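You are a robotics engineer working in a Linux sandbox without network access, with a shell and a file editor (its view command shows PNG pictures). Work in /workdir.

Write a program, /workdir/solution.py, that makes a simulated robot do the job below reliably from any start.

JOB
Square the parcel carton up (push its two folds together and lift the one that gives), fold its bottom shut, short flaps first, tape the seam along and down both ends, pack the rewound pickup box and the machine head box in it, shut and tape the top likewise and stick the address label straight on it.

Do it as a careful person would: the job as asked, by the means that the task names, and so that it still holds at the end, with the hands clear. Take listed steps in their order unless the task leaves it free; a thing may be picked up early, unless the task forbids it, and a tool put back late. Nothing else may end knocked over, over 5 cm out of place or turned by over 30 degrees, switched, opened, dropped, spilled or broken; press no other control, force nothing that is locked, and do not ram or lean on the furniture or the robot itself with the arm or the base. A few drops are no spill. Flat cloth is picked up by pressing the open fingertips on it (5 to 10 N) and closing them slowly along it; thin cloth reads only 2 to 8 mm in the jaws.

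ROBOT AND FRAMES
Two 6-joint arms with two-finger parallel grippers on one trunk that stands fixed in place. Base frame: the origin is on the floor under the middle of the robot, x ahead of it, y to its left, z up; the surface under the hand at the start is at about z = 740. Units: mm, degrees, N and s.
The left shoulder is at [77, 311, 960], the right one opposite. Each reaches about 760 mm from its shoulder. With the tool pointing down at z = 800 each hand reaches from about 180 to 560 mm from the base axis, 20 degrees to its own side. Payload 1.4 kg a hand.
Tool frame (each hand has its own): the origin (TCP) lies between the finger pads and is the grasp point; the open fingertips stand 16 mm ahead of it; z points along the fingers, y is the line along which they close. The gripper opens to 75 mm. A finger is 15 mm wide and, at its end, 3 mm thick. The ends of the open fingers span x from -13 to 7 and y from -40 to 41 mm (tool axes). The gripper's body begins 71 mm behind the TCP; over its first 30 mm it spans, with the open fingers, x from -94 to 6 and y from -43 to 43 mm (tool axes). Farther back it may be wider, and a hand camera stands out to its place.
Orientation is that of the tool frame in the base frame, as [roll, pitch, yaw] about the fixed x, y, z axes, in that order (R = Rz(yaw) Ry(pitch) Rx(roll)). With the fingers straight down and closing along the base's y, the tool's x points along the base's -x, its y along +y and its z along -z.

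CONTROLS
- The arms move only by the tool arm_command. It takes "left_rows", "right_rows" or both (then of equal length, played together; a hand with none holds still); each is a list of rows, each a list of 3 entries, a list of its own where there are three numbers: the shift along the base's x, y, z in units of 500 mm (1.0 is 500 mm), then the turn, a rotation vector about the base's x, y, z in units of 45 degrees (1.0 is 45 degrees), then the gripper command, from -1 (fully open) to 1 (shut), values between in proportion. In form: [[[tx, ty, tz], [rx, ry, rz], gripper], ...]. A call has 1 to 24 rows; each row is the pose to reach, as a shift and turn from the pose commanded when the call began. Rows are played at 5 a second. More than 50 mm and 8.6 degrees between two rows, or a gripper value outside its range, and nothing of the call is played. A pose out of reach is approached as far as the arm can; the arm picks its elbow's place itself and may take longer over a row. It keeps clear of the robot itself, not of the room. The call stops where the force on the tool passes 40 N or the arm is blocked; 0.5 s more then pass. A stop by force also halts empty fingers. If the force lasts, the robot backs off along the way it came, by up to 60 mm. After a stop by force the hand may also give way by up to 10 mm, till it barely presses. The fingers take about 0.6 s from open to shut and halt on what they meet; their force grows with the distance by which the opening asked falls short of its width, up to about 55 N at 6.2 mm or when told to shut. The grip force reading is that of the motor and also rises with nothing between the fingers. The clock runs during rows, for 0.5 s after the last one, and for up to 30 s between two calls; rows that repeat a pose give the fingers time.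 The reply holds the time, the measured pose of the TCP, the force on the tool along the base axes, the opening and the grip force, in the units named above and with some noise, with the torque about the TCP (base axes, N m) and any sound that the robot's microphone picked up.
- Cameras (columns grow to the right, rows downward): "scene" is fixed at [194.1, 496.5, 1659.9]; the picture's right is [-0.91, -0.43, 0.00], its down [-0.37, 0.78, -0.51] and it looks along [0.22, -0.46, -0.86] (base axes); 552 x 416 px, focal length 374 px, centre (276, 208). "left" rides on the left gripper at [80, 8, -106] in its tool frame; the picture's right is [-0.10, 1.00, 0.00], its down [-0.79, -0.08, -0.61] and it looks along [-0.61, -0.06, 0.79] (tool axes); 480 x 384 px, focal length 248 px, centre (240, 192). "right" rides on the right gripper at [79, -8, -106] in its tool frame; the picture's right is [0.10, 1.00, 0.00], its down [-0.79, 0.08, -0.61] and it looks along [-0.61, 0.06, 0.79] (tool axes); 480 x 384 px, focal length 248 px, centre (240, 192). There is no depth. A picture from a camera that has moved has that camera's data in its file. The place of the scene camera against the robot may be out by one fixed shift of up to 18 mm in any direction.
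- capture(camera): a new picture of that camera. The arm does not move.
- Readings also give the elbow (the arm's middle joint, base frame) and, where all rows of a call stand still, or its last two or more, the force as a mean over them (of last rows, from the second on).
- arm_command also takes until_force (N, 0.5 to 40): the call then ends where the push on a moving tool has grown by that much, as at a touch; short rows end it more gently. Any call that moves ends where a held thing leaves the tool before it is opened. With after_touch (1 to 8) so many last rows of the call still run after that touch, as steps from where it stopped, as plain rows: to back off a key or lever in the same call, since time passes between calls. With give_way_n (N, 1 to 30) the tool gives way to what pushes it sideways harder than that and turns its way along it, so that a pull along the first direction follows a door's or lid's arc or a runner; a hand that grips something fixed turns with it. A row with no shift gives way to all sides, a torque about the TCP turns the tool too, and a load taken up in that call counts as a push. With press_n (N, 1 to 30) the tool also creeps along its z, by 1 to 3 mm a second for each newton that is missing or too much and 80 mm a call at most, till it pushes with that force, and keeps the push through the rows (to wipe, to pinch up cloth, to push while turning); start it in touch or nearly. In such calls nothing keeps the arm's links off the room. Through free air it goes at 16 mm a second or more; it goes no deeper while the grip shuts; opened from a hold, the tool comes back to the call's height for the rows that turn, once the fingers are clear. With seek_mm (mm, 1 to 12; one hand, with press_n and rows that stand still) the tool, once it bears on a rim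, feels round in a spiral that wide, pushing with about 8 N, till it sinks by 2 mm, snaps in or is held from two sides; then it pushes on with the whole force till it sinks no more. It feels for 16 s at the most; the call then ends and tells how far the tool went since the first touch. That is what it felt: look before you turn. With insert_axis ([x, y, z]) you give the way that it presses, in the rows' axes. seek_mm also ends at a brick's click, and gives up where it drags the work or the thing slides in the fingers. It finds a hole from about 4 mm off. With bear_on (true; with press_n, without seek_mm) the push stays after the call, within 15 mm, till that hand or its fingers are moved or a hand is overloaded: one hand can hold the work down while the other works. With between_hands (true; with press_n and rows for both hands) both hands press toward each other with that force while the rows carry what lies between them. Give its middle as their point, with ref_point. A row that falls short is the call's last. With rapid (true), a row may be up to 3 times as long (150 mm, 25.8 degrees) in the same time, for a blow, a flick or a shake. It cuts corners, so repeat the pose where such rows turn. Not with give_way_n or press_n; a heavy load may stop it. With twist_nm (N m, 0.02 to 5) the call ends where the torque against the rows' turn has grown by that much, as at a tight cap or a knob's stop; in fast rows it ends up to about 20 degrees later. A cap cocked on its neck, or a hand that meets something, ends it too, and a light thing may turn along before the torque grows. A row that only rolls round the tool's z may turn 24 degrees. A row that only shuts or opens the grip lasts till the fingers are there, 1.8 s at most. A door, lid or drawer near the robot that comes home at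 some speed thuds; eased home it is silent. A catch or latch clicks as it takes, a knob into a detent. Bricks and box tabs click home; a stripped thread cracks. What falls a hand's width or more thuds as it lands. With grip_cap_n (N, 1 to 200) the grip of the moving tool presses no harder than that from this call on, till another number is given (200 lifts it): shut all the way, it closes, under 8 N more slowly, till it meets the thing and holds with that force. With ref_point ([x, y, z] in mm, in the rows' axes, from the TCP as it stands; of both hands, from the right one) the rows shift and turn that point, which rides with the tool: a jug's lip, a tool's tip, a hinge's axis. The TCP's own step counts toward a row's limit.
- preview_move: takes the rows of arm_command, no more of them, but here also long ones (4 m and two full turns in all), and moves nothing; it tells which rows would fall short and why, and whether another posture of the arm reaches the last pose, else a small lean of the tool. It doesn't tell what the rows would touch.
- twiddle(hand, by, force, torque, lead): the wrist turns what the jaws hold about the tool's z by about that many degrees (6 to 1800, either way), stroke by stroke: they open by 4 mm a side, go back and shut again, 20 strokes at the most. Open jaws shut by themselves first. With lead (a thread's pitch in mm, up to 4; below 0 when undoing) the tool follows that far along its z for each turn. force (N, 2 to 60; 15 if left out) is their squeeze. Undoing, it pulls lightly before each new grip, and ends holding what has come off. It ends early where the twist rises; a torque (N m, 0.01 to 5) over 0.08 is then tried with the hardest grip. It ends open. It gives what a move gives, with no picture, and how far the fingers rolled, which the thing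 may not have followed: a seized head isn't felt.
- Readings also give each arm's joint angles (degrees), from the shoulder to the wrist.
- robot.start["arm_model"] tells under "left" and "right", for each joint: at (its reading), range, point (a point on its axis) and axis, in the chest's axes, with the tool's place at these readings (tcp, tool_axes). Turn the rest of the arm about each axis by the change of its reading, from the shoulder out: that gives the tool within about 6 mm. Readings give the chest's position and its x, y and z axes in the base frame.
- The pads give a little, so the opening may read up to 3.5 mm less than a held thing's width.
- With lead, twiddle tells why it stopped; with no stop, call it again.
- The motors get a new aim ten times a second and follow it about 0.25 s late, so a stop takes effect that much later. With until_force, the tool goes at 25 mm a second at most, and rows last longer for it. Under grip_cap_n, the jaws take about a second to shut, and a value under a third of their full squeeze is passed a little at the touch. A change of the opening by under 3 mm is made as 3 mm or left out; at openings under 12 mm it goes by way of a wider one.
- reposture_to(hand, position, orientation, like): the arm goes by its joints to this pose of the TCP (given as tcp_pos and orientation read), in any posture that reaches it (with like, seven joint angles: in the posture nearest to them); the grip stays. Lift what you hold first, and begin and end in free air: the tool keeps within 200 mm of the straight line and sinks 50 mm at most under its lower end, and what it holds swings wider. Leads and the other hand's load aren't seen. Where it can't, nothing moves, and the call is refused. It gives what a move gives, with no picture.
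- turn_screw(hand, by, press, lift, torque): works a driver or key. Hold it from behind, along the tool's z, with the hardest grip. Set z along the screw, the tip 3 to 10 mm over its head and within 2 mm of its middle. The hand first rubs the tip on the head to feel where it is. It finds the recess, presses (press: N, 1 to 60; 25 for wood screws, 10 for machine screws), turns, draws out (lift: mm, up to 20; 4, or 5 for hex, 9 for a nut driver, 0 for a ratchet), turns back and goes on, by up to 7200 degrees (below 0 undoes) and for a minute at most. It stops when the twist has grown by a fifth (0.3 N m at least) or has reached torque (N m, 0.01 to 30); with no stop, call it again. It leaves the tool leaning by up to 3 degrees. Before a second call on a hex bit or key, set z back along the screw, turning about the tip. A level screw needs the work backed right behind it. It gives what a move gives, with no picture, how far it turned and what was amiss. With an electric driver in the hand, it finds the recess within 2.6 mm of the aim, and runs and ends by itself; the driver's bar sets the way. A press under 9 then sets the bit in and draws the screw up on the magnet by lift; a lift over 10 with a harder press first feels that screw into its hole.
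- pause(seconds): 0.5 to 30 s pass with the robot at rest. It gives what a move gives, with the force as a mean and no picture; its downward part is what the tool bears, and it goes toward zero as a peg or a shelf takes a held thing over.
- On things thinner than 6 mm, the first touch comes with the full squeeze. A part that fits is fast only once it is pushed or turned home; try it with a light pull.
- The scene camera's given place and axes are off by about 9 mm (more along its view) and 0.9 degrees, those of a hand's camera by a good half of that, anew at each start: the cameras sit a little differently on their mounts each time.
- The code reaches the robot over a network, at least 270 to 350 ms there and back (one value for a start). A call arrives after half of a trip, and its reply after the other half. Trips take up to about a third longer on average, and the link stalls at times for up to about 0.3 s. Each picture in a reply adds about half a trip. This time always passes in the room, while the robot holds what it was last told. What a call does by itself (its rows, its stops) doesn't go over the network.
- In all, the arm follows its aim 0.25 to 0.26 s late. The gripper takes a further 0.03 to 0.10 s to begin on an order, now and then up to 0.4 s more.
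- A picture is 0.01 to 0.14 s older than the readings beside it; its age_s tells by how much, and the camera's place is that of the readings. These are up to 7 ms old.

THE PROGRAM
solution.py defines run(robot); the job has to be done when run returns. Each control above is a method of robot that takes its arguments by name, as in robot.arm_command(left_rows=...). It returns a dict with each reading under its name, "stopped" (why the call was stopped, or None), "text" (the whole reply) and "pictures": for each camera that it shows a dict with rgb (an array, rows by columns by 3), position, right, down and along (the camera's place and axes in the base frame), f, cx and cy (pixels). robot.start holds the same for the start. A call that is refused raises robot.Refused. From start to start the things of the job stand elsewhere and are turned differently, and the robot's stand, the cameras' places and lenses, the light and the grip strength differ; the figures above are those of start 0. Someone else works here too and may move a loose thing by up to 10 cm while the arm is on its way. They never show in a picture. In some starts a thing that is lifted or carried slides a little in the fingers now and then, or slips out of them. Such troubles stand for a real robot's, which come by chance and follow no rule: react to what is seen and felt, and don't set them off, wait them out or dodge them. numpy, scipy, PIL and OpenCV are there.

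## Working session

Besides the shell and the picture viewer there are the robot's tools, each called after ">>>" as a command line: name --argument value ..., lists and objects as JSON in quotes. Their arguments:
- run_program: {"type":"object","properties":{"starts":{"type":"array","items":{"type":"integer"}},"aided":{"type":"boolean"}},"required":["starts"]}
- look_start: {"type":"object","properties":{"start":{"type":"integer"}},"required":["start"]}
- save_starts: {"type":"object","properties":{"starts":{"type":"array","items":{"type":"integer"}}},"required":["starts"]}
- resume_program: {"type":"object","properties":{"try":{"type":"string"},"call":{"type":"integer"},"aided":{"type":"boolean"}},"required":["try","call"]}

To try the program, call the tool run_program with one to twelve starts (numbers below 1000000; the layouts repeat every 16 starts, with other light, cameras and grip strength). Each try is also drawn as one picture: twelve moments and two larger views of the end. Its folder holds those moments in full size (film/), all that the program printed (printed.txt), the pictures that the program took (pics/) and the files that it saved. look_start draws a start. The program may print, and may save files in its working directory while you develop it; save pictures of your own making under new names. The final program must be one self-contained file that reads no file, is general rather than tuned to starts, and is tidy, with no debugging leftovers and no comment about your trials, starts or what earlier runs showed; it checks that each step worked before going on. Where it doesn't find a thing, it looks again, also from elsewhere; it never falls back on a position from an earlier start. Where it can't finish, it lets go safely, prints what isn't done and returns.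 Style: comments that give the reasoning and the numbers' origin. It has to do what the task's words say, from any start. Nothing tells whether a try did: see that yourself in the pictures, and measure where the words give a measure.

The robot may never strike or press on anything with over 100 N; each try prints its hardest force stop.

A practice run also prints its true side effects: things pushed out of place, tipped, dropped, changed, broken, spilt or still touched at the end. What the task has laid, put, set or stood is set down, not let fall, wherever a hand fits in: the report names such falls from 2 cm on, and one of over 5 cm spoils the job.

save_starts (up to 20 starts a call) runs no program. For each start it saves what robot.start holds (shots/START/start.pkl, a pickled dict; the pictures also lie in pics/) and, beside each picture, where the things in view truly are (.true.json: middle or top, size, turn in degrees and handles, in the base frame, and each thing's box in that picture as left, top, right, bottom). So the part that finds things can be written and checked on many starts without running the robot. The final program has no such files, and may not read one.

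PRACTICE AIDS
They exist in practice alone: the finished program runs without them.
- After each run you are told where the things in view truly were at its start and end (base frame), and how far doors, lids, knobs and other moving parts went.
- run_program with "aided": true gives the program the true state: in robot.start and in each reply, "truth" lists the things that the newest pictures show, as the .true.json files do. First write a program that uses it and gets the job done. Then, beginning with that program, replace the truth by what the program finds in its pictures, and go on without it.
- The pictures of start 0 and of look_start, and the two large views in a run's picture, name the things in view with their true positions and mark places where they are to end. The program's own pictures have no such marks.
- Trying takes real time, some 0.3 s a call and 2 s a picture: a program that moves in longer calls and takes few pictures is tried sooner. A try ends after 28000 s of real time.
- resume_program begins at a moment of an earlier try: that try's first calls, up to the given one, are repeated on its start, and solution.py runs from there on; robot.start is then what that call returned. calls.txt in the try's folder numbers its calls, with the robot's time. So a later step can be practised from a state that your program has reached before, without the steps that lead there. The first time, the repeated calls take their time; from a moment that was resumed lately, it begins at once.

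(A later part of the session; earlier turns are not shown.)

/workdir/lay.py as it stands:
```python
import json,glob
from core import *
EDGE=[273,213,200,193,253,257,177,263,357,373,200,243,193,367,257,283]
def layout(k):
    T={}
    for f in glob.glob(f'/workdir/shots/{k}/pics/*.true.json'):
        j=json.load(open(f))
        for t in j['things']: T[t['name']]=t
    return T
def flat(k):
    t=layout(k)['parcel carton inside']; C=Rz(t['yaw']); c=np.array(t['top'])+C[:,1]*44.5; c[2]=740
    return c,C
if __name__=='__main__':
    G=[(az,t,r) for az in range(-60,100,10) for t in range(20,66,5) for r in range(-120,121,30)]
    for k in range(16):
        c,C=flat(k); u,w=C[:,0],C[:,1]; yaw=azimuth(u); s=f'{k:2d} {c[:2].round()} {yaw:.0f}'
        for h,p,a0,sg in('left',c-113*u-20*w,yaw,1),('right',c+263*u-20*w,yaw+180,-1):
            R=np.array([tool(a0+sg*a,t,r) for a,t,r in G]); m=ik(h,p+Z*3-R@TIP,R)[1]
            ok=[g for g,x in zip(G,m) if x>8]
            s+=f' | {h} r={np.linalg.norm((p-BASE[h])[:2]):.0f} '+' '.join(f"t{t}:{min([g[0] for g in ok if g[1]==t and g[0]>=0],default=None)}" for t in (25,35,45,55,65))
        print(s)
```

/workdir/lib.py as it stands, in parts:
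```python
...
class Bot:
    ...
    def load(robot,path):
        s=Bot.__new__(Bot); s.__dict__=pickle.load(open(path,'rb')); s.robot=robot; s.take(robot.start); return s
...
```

View /workdir/v/a.png

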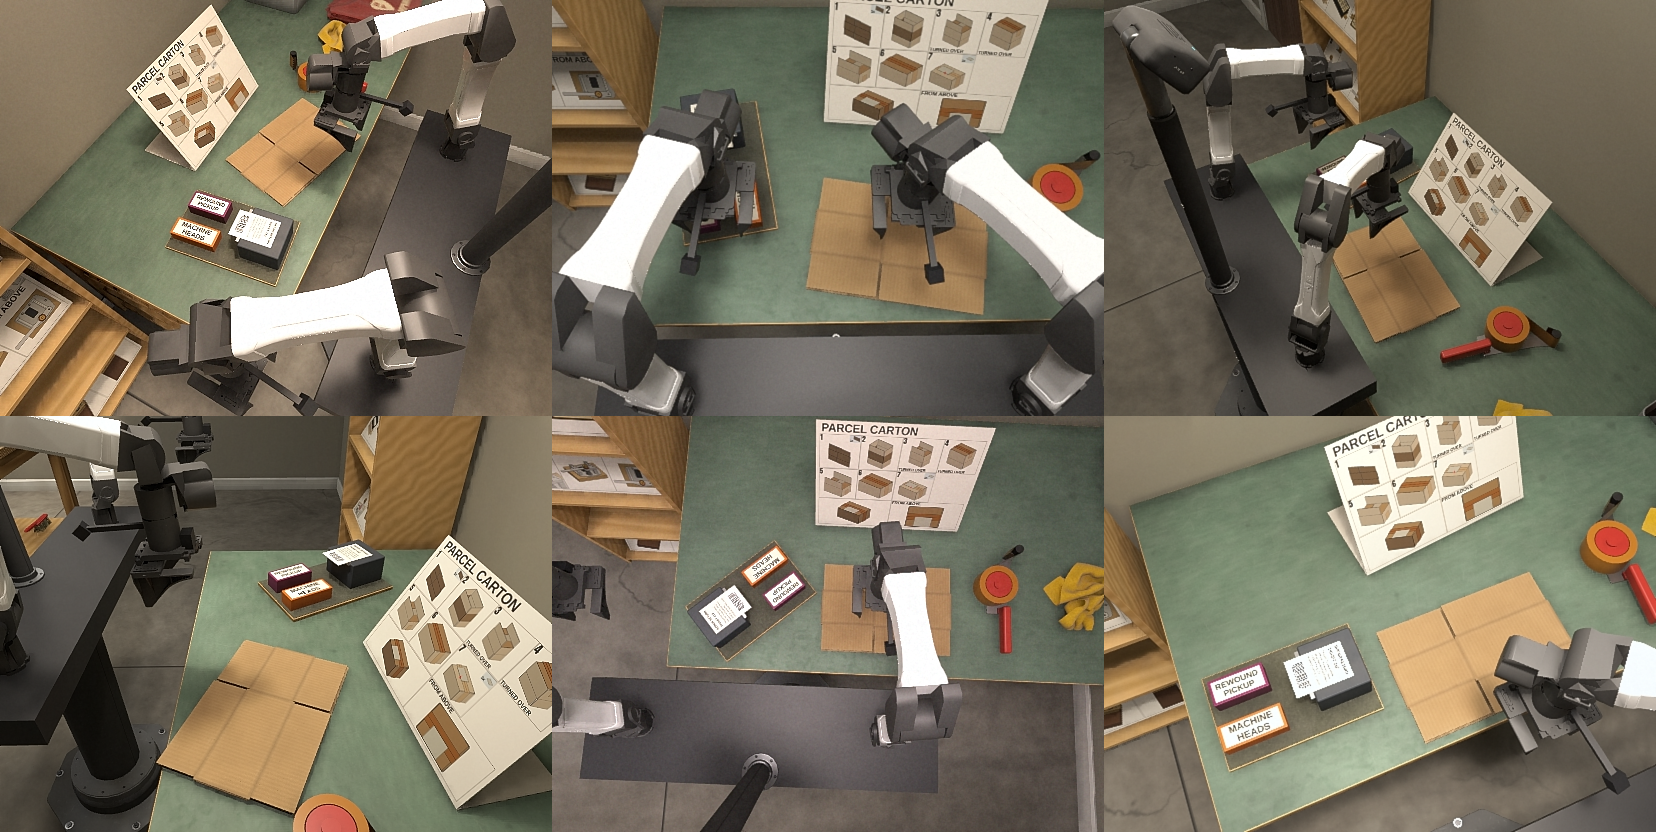

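```bash
cd /workdir; for r in 047 048 053 055 059; do echo "=== $r"; cat runs/${r}_start3/solution.py | tail -n +3; done
```

```text
=== 047
def run(robot):
    b=Dev.restore(robot,'/workdir/runs/044_start3/state_45.pkl'); b.verbose=False; h='left'
    c,C=standing(b); yaw=azimuth(C[:,0]); CB=[Box(c,C,(230,160,253))]
    k='w+'; s=65; P=lambda a:corner_pinch(c,C,k,a,s)
    H=flap_point(c,C,k,0,0); ax=C[:,0]
    def L(a,M,F):
        q,R=P(a); w=wrench(-F*Z,H-q-C[:,0]*70); w[3:]+=ax*M
        return Way(q,R,None,w)
    k2='w-'; n=C@SIDES[k2][0]
    def W(th,F,r=64):
        R=tool(azimuth(-n),np.interp(th,[0,90],[58,25])); pt=R@TIP
        return Way(flap_point(c,C,k2,th,r,10,3)-pt,R,0,wrench(-F*(n*cos(th)+Z*sin(th)),pt))
    go(b,'right',*W(-25,0)[:2],0,CB)
    def both(*steps):
        l=L(45,.25,3); A=[]
        for th,F in steps:
            w=W(th,F); f=w.push[:3]*V(1,1,0); A.append((l._replace(push=l.push+wrench(-f,w.p+w.R@TIP-l.p)),w))
        b.play({'left':[a[0] for a in A],'right':[a[1] for a in A]}); print('L',b.error('left')[0],b.exerted('left'),end=' R '); say(b,'right',steps[-1])
    both((-15,0),(-8,0),(-2,0),(3,1.5),(8,3))
    both((12,4),(18,4.5)); both((24,4.5),(30,4.5)); both((38,4.5),(45,4.5))
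    assert b.truth['parcel carton front bottom flap']['now']>25
    both((52,5),(60,5),(68,5)); both((76,5),(84,5),(90,6),(90,8),(90,10)); b.save('near')
    b.move(h,Way(push=FREE)); b.move(h,L(25,0,0),turn=5); b.grip(h,40); w=b.want[h]; b.move(h,Way(w.p-w.R[:,2]*55),step=15); say(b,h,'let go')
    n=C@SIDES[k][0]; RL=tool(yaw,50); pl=RL@TIP
    WL=lambda th,F,r=60:Way(flap_point(c,C,k,th,r,60,3)-pl,RL,0,wrench(-F*(n*cos(th)+Z*sin(th)),pl))
    go(b,h,WL(-5,0,68).p,RL,0,[Box(c,C,(230,160,110)),flap_box(c,C,k,20)])
    b.move(h,WL(20,1),WL(35,3),WL(50,3.5),WL(65,4),WL(78,4.5),WL(90,5),step=8); say(b,h,'90'); b.save('both')
    top=c+Z*(H2+2)
    b.move(h,Way(top-C[:,0]*55-RL@V(6,0,16),RL,40,wrench(-7*Z,pl)),step=3); b.move(h,Way(push=wrench(-12*Z,pl))); say(b,h,'straddle')
    b.move('right',Way(push=FREE)); b.shift('right',V(-30,-30,60)); say(b,h,'alone'); b.save('shut')
    # gun
    h='right'; CB=[Box(c,C,(230,160,253))]
    o,G=gun_truth(b); gp,gR=gungrip(10,-70); p,R=o+G@gp,G@gR
    go(b,h,p-R[:,2]*55,R,60,CB); b.move(h,Way(p+R[:,2]*4),step=15); b.grip(h,0)
    b.load[h]=(GW,(COM-gp)@gR); b.shift(h,Z*25,step=10)
    G1=Rz(48); p1=V(325,-510,769)
    b.move(h,Way(p1+Z*25,G1@gR),step=15,turn=5); b.move(h,Way(p1),step=8); b.load[h]=(0,0*Z); b.move(h,Way(p1)); b.grip(h,60); b.shift(h,Z*70)
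    b.cap('scene'); b.cap('right'); print(b.truth['red tape gun'])
    o,G=gun_truth(b); gp,gR=gungrip(20,-55,True); p,R=o+G@gp,G@gR; print(ik(h,p,R)[0])
    go(b,h,p+Z*60,R,60,CB); b.cap('right'); b.move(h,Way(p+R[:,2]*4),step=15); b.grip(h,0)
    pp,RR=b.pose(h); b.gp,b.gR=G.T@(pp-o),G.T@RR; print(b.gp,gp)
    b.load[h]=(GW,(COM-gp)@gR); b.shift(h,Z*120,step=15); say(b,h,'gun'); b.cap('right'); print(b.truth['red tape gun']); b.save('gun')
=== 048
def run(robot):
    b=Dev.restore(robot,'/workdir/runs/047_start3/state_gun.pkl'); b.verbose=False; h='right'
    c,C=standing(b); t=-C[:,0]; top=919; CB=[Box(c-Z*37,C,(230,160,180))]
    W=lambda *a,**k:gunway(b,c,t,top,*a,**k); S=lambda tag:gunsay(b,c,t,top,tag)
    w=W(-155,-45,80); go(b,h,w.p,w.R,0,CB,held_gun(b.gp,b.gR),skip=['red tape gun']); S('near'); b.save('wall')
    b.move(h,W(-125,-45,80),W(-124,-45,80,t*3),step=6); S('touch')
    b.move(h,W(-124,-25,80,t*3),W(-124,-5,80,t*3),step=6); S('up')
    b.move(h,*[W(-113-11*cos(a),11*sin(a),80-a/9,t*3*cos(a)-Z*4*sin(a)) for a in (30,60,90)],W(-95,11,65,-Z*5),step=6); S('corner'); b.save('corner')
    b.move(h,W(-40,11,62,-Z*5),step=8); S('top'); b.save('top')
=== 053
def run(robot):
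    b=Dev.restore(robot,'/workdir/runs/052_start3/state_end.pkl'); b.verbose=False; h='right'
    c,C=standing(b); t=-C[:,0]; top=919; CB=[Box(c-Z*37,C,(230,160,180))]
    W=lambda *a,**k:gunway(b,c,t,top,*a,**k); S=lambda tag,cams=('scene','left'):gunsay(b,c,t,top,tag,cams)
    b.shift('left',V(20,130,-90))
    b.move(h,W(112,18,45,-Z*1),W(135,12,44,0*Z),W(138,-5,43),step=6); S('round')
    roll_on(b,c,t,top,[[(124,-8,42,1.5)],[(124,-30,42,1.5)],[(124,-55,42,1.5)]],-t,'wall2',True); S('down'); b.save('down')
    for tau in 50,58,66,74:
        b.move(h,W(124,-55,tau,-t*1.5),turn=3); S(tau,['left'])
    b.move(h,W(160,-50,66,0*Z),step=10); S('off',['left']); b.move(h,W(170,30,66),step=15); S('up',['left']); b.save('cut')
    b.move(h,W(150,60,80),W(-100,70,85),W(-220,60,85),step=25); S('away')
    p,R=view(b,'right',V(c[0],c[1],top-30)-t*113,[dirv(a,e) for e in(30,45,15) for a in(90,75,60,45)],[300,260,350],CB,held_gun(b.gp,b.gR),opening=20)
    go(b,h,p,R,0,CB,held_gun(b.gp,b.gR),skip=['red tape gun']); b.cap('right'); b.cap('scene')
=== 055
def run(robot):
    b=Dev.restore(robot,'/workdir/runs/053_start3/state_cut.pkl'); b.verbose=False; h='right'
    c,C=standing(b); t=-C[:,0]; top=919; CB=[Box(c-Z*37,C,(230,160,180))]
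    G1=Rz(48); gp,gR=gungrip(20,-55,True); p1=V(325,-520,769)
    go(b,h,p1+Z*50,G1@gR,0,CB,held_gun(b.gp,b.gR),skip=['red tape gun']); b.move(h,Way(p1),step=8); b.load[h]=(0,0*Z); b.move(h,Way(p1)); b.grip(h,60); b.shift(h,Z*90)
    b.cap('scene'); b.cap('right'); print(b.truth['red tape gun']); b.save('gundown')
    c,C=standing(b); C0=frame(-Z,C[:,0])
    do_tumble(b,tumble(c,C0,t,90,V(400,-170,0))); b.save('q2')
=== 059
def run(robot):
    b=Dev.restore(robot,'/workdir/runs/048_start3/state_wall.pkl'); b.verbose=False; h='right'
    c,C=standing(b); t=-C[:,0]; top=919
    W=lambda *a,**k:gunway(b,c,t,top,*a,**k)
    L0=b.want['left']; heard=[]
    def step(*ways):
        rows=b.line(h,ways,step=8,turn=5)
        b.play({h:rows,'left':[L0._replace(push=L0.push+wrench(-w.push[:3]*V(1,1,0),L0.R@TIP)) for w in rows]})
        if 'rip' in b.reply['text']: heard.append(1)
        o,G=roller(b); d=o-V(c[0],c[1],top); u=np.cross(Z,t); F=b.exerted(h,-b.gp@b.gR)
        print(f'#{b.n}',V(d@t,d@u,d[2]),'tau',round(np.degrees(np.arctan2(-G[2,0],-G[:,0]@t))),'F',V(F@t,F@u,F[2]))
    for tau,N in (80,5),(90,3),(90,6),(105,3),(105,6),(120,5):
        print(tau,N)
        step(W(-145,-55,tau)); step(W(-124,-55,tau),W(-124,-55,tau,t*N)); step(W(-124,-35,tau,t*N+Z),W(-124,-18,tau,t*N+Z))
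        if heard: break
        step(W(-124,-18,tau),W(-145,-18,tau))
        if heard: break
    b.cap('scene'); b.ang(); b.save('wall')
```

```bash
cd /workdir; cat runs/052_start3/solution.py | tail -n +3; cat runs/052_start3/printed.txt; cat runs/053_start3/printed.txt; python3 -c "
from PIL import Image
im=Image.open('shots/3/pics/000_scene.png') if False else None
import glob
print(glob.glob('runs/054_start12/pics/*'))"
```

```text
def run(robot):
    b=Dev.restore(robot,'/workdir/runs/051_start3/state_free.pkl'); b.verbose=False; h='right'
    c,C=standing(b); t=-C[:,0]; top=919; CB=[Box(c-Z*37,C,(230,160,180))]
    W=lambda *a,**k:gunway(b,c,t,top,*a,**k); S=lambda tag,cams=('scene','left'):gunsay(b,c,t,top,tag,cams)
    p,R=view(b,'left',V(c[0],c[1]+60,top-30),[dirv(a,e) for e in(25,15,35) for a in(-90,-75,-105)],[480,440],CB); go(b,'left',p,R,75,CB); print(p); S('free')
    roll_on(b,c,t,top,[[(-10,11,65,2)],[(30,11,60,2)],[(70,11,52,2)],[(105,11,46,2)]],-Z,'free',True); S('end'); b.save('end')
    b.move(h,W(118,12,45,t*1.),W(130,8,44,0*Z),W(130,-8,43),step=6); S('round')
    roll_on(b,c,t,top,[[(124,-10,42,1.5)],[(124,-30,42,1.5)],[(124,-55,42,1.5)]],-t,'wall2',True); S('down'); b.save('down')
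    for tau in 50,58,66,74:
        b.move(h,W(124,-55,tau,-t*1.5),turn=3); S(tau,['left'])
    b.move(h,W(160,-50,66,0*Z),step=10); S('off',['left']); b.move(h,W(170,30,66),step=15); S('up',['left']); b.save('cut')
    b.move(h,W(150,60,80),W(-100,70,85),W(-220,60,85),step=25); S('away')
    p,R=view(b,'right',V(c[0],c[1],top-30)-t*113,[dirv(a,e) for e in(30,45,15) for a in(90,75,60,45)],[300,260,350],CB,held_gun(b.gp,b.gR),opening=20)
    go(b,h,p,R,0,CB,held_gun(b.gp,b.gR),skip=['red tape gun']); b.cap('right'); b.cap('scene')
view left 21.0 224.0
[ 365.2  172.4 1069.4]
free roller s,u,z [-42.1  -1.6  12.2] tau 71 F [-2.   0.8 -2. ]    bB=90 fB=89 lB=90 lW=89 rB=90 [309, -193, 866] -89.0 90
  #201 NOTE None ['heard: rip']
#201 free (-10, 11, 65, 2) at [-3.7 -3.7 13.8] tau 66 F [ 0.9  1.8 -2.7]    bB=90 fB=89 lB=90 lW=89 rB=90 [309, -193, 866] -89.0 90
  #203 NOTE None ['heard: rip']
#203 free (30, 11, 60, 2) at [28.3 -1.3 15.7] tau 60 F [ 0.8  1.8 -3.4]    bB=90 fB=89 lB=90 lW=89 rB=90 [309, -193, 866] -89.0 90
  #205 NOTE None ['heard: rip, rip']
#205 free (70, 11, 52, 2) at [59.9  1.  18.1] tau 50 F [ 1.   2.5 -3.6]    bB=90 fB=89 lB=90 lW=89 rB=90 [309, -193, 866] -89.0 90
  #207 NOTE None ['heard: rip']
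#207 free (105, 11, 46, 2) at [96.8  3.6 20. ] tau 44 F [ 0.3  0.2 -4. ]    bB=90 fB=89 lB=90 lW=89 rB=90 [309, -193, 866] -89.0 90
end roller s,u,z [96.8  3.6 20. ] tau 44 F [-0.2  0.3 -4. ]    bB=90 fB=89 lB=90 lW=89 rB=90 [309, -193, 866] -89.0 90
== saved end call 210
  #211 NOTE None ['right hand out of reach, approached as far as the arm can: row 10 (row 10: the arm would meet the other arm; short by 6.0 mm and 0.0 degrees)']
Traceback (most recent call last):
  File "solution.py", line 9, in run
    b.move(h,W(118,12,45,t*1.),W(130,8,44,0*Z),W(130,-8,43),step=6); S('round')
    ~~~~~~^^^^^^^^^^^^^^^^^^^^^^^^^^^^^^^^^^^^^^^^^^^^^^^^^^^^^^^^^
  File "/workdir/core.py", line 363, in move
    return self.play({hand: self.line(hand, ways, step, turn)}, **options)
           ~~~~~~~~~^^^^^^^^^^^^^^^^^^^^^^^^^^^^^^^^^^^^^^^^^^^^^^^^^^^^^^
  File "/workdir/dev.py", line 22, in play
    if r and s.strict: raise RuntimeError(r)
                       ^^^^^^^^^^^^^^^^^^^^^
RuntimeError: out of reach
  UNREACHABLE left 4 5 [ 19.   7. 103.  76. -48. 130.] -12.0
round roller s,u,z [136.4  -2.1  -1.6] tau 43 F [-1.2 -0.6 -0.9]    bB=90 fB=89 lB=90 lW=89 rB=90 [309, -193, 866] -89.0 90
#215 wall2 (124, -8, 42, 1.5) at [110.2   2.7  -2.7] tau 39 F [-0.4 -0.1  0. ]    bB=90 fB=89 lB=90 lW=89 rB=90 [308, -206, 866] -88.0 90
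#217 wall2 (124, -30, 42, 1.5) at [109.9   2.3 -24.7] tau 39 F [-0.4  0.4  0. ]    bB=90 fB=89 lB=90 lW=89 rB=90 [308, -206, 866] -88.0 90
#219 wall2 (124, -55, 42, 1.5) at [109.8   1.5 -45. ] tau 39 F [-0.8 -0.1 -0.8]    bB=90 fB=89 lB=90 lW=89 rB=90 [308, -207, 866] -88.0 90
down roller s,u,z [109.8   1.5 -45. ] tau 39 F [ 0.2 -0.8 -0.8]    bB=90 fB=89 lB=90 lW=89 rB=90 [308, -207, 866] -88.0 90
== saved down call 222
50 roller s,u,z [105.6   2.1 -49.4] tau 46 F [-0.7 -0.2 -0.1]    bB=90 fB=89 lB=90 lW=89 rB=90 [308, -210, 866] -88.0 90
58 roller s,u,z [104.4   0.4 -51.3] tau 54 F [-1.7 -0.1  0.1]    bB=90 fB=89 lB=90 lW=89 rB=90 [308, -215, 866] -87.0 90
66 roller s,u,z [104.5  -0.9 -52. ] tau 62 F [-1.6 -0.1 -0.1]    bB=90 fB=89 lB=90 lW=89 rB=90 [309, -223, 866] -87.0 90
74 roller s,u,z [109.   -1.7 -52.3] tau 71 F [-0.9 -0.4 -0.7]    bB=90 fB=89 lB=90 lW=89 rB=90 [309, -230, 866] -87.0 90
  #231 NOTE None ['heard: snap']
off roller s,u,z [158.9  -0.1 -49.6] tau 66 F [-0.4 -0.1 -0.1]    bB=90 fB=89 lB=90 lW=89 rB=90 [309, -230, 866] -87.0 90
up roller s,u,z [169.4  -1.3  31.3] tau 66 F [-0.3 -0.1 -0.3]    bB=90 fB=89 lB=90 lW=89 rB=90 [309, -230, 866] -87.0 90
== saved cut call 234
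away roller s,u,z [-219.7   -0.3   55.5] tau 85 F [-1.8 -0.1  2. ]    bB=90 fB=89 lB=90 lW=89 rB=90 [309, -230, 866] -87.0 90
view right 17.0 49.0
['runs/054_start12/pics/014_left.png', 'runs/054_start12/pics/015_scene.json', 'runs/054_start12/pics/004_right.png', 'runs/054_start12/pics/004_right.json', 'runs/054_start12/pics/000_scene.png', 'runs/054_start12/pics/007_right.json', 'runs/054_start12/pics/000_left.json', 'runs/054_start12/pics/000_left.png', 'runs/054_start12/pics/002_scene.png', 'runs/054_start12/pics/000_scene.json', 'runs/054_start12/pics/011_left.png', 'runs/054_start12/pics/000_right.png', 'runs/054_start12/pics/011_left.json', 'runs/054_start12/pics/015_scene.png', 'runs/054_start12/pics/007_right.png', 'runs/054_start12/pics/014_left.json', 'runs/054_start12/pics/002_scene.json', 'runs/054_start12/pics/000_right.json']
```

```bash
cd /workdir; python3 - <<'E'
from lay import *
for k in range(16):
    T=layout(k); s=f'{k:2d} e{EDGE[k]} '
    for n in 'red tape gun','olive work board','carton leaflet':
        t=T.get(n); s+=f"| {n[:6]} "+(f"{t['centre'][:2]} {t['yaw']}" if t else '-')
    s+=' '+str([ (n,t.get('centre'),t.get('size')) for n,t in T.items() if not n.startswith(('parcel','red tape','olive','carton leaf','address','label f','rewound','machine'))])
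    print(s)
E
ls runs/054_start12; python3 -c "
import pickle; d=pickle.load(open('/workdir/runs/054_start12/survey.pkl','rb')); print(type(d), len(d)); print(d[0].keys() if isinstance(d,list) and isinstance(d[0],dict) else None)"; cat runs/054_start12/solution.py
```

```text
 0 e273 | red ta -| olive  [517.0, 141.0] 96.0| carton - []
 1 e213 | red ta -| olive  [428.0, 94.0] 126.0| carton [738.0, -289.0] -91.0 []
 2 e200 | red ta -| olive  [498.0, 157.0] -4.0| carton - []
 3 e193 | red ta [434.0, -450.0] -22.0| olive  [536.0, 271.0] -80.0| carton - []
 4 e253 | red ta [441.0, -420.0] -7.0| olive  [425.0, 242.0] 21.0| carton - []
 5 e257 | red ta -| olive  [434.0, 165.0] 72.0| carton - []
 6 e177 | red ta -| olive  [512.0, 260.0] -84.0| carton [691.0, -92.0] -88.0 []
 7 e263 | red ta -| olive  -| carton - []
 8 e357 | red ta -| olive  -| carton - []
 9 e373 | red ta -| olive  -| carton - []
10 e200 | red ta -| olive  -| carton - []
11 e243 | red ta -| olive  [454.0, 218.0] 172.0| carton - []
12 e193 | red ta [428.0, -630.0] 0.0| olive  [398.0, 73.0] 41.0| carton [728.0, -310.0] -90.0 []
13 e367 | red ta -| olive  -| carton - []
14 e257 | red ta -| olive  [436.0, 182.0] 179.0| carton - []
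15 e283 | red ta -| olive  -| carton - []
calls.txt
film
film.png
pics
printed.txt
solution.py
survey.pkl
<class 'dict'> 2
None
import sys; sys.path.insert(0,'/workdir')
from sv import *
def run(robot):
    t0=time.time(); b=Dev(robot); b.verbose=False; log_=[]
    def cap(c,tag):
        pic=b.cap(c); log_.append(dict(tag=tag,cam=c,pic=pic,pose={h:b.pose(h) for h in HANDS},opening={h:b.opening(h) for h in HANDS},truth=b.reply.get('truth')))
    park(b,[V(x,y,760) for x in(300,450,600) for y in range(-550,400,100)]); cap('scene','park')
    c,yaw,C=carton(b); m=c+C[:,0]*75
    def look(h,target,d,tag):
        a=azimuth(target-BASE[h]); p,R=view(b,h,target,[dirv(a,e) for e in(80,70,60,50)],[d,d-30],up=14); go(b,h,p,R,75); cap(h,tag)
    look('right',m,380,'carton')
    g=b.truth.get('red tape gun'); look('right',np.array(g['centre'],float) if g else V(m[0],m[1]-350,769),340,'gun')
    look('left',c,380,'carton')
    look('left',(np.array(b.truth['rewound pickup box']['centre'])+b.truth['address label']['centre'])/2,330,'board')
    cap('scene','end')
    pickle.dump(dict(log=log_,truth=b.truth),open('survey.pkl','wb'))
    print('real',round(t0%10000),round(time.time()%10000),'sim',b.reply['time'])
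```

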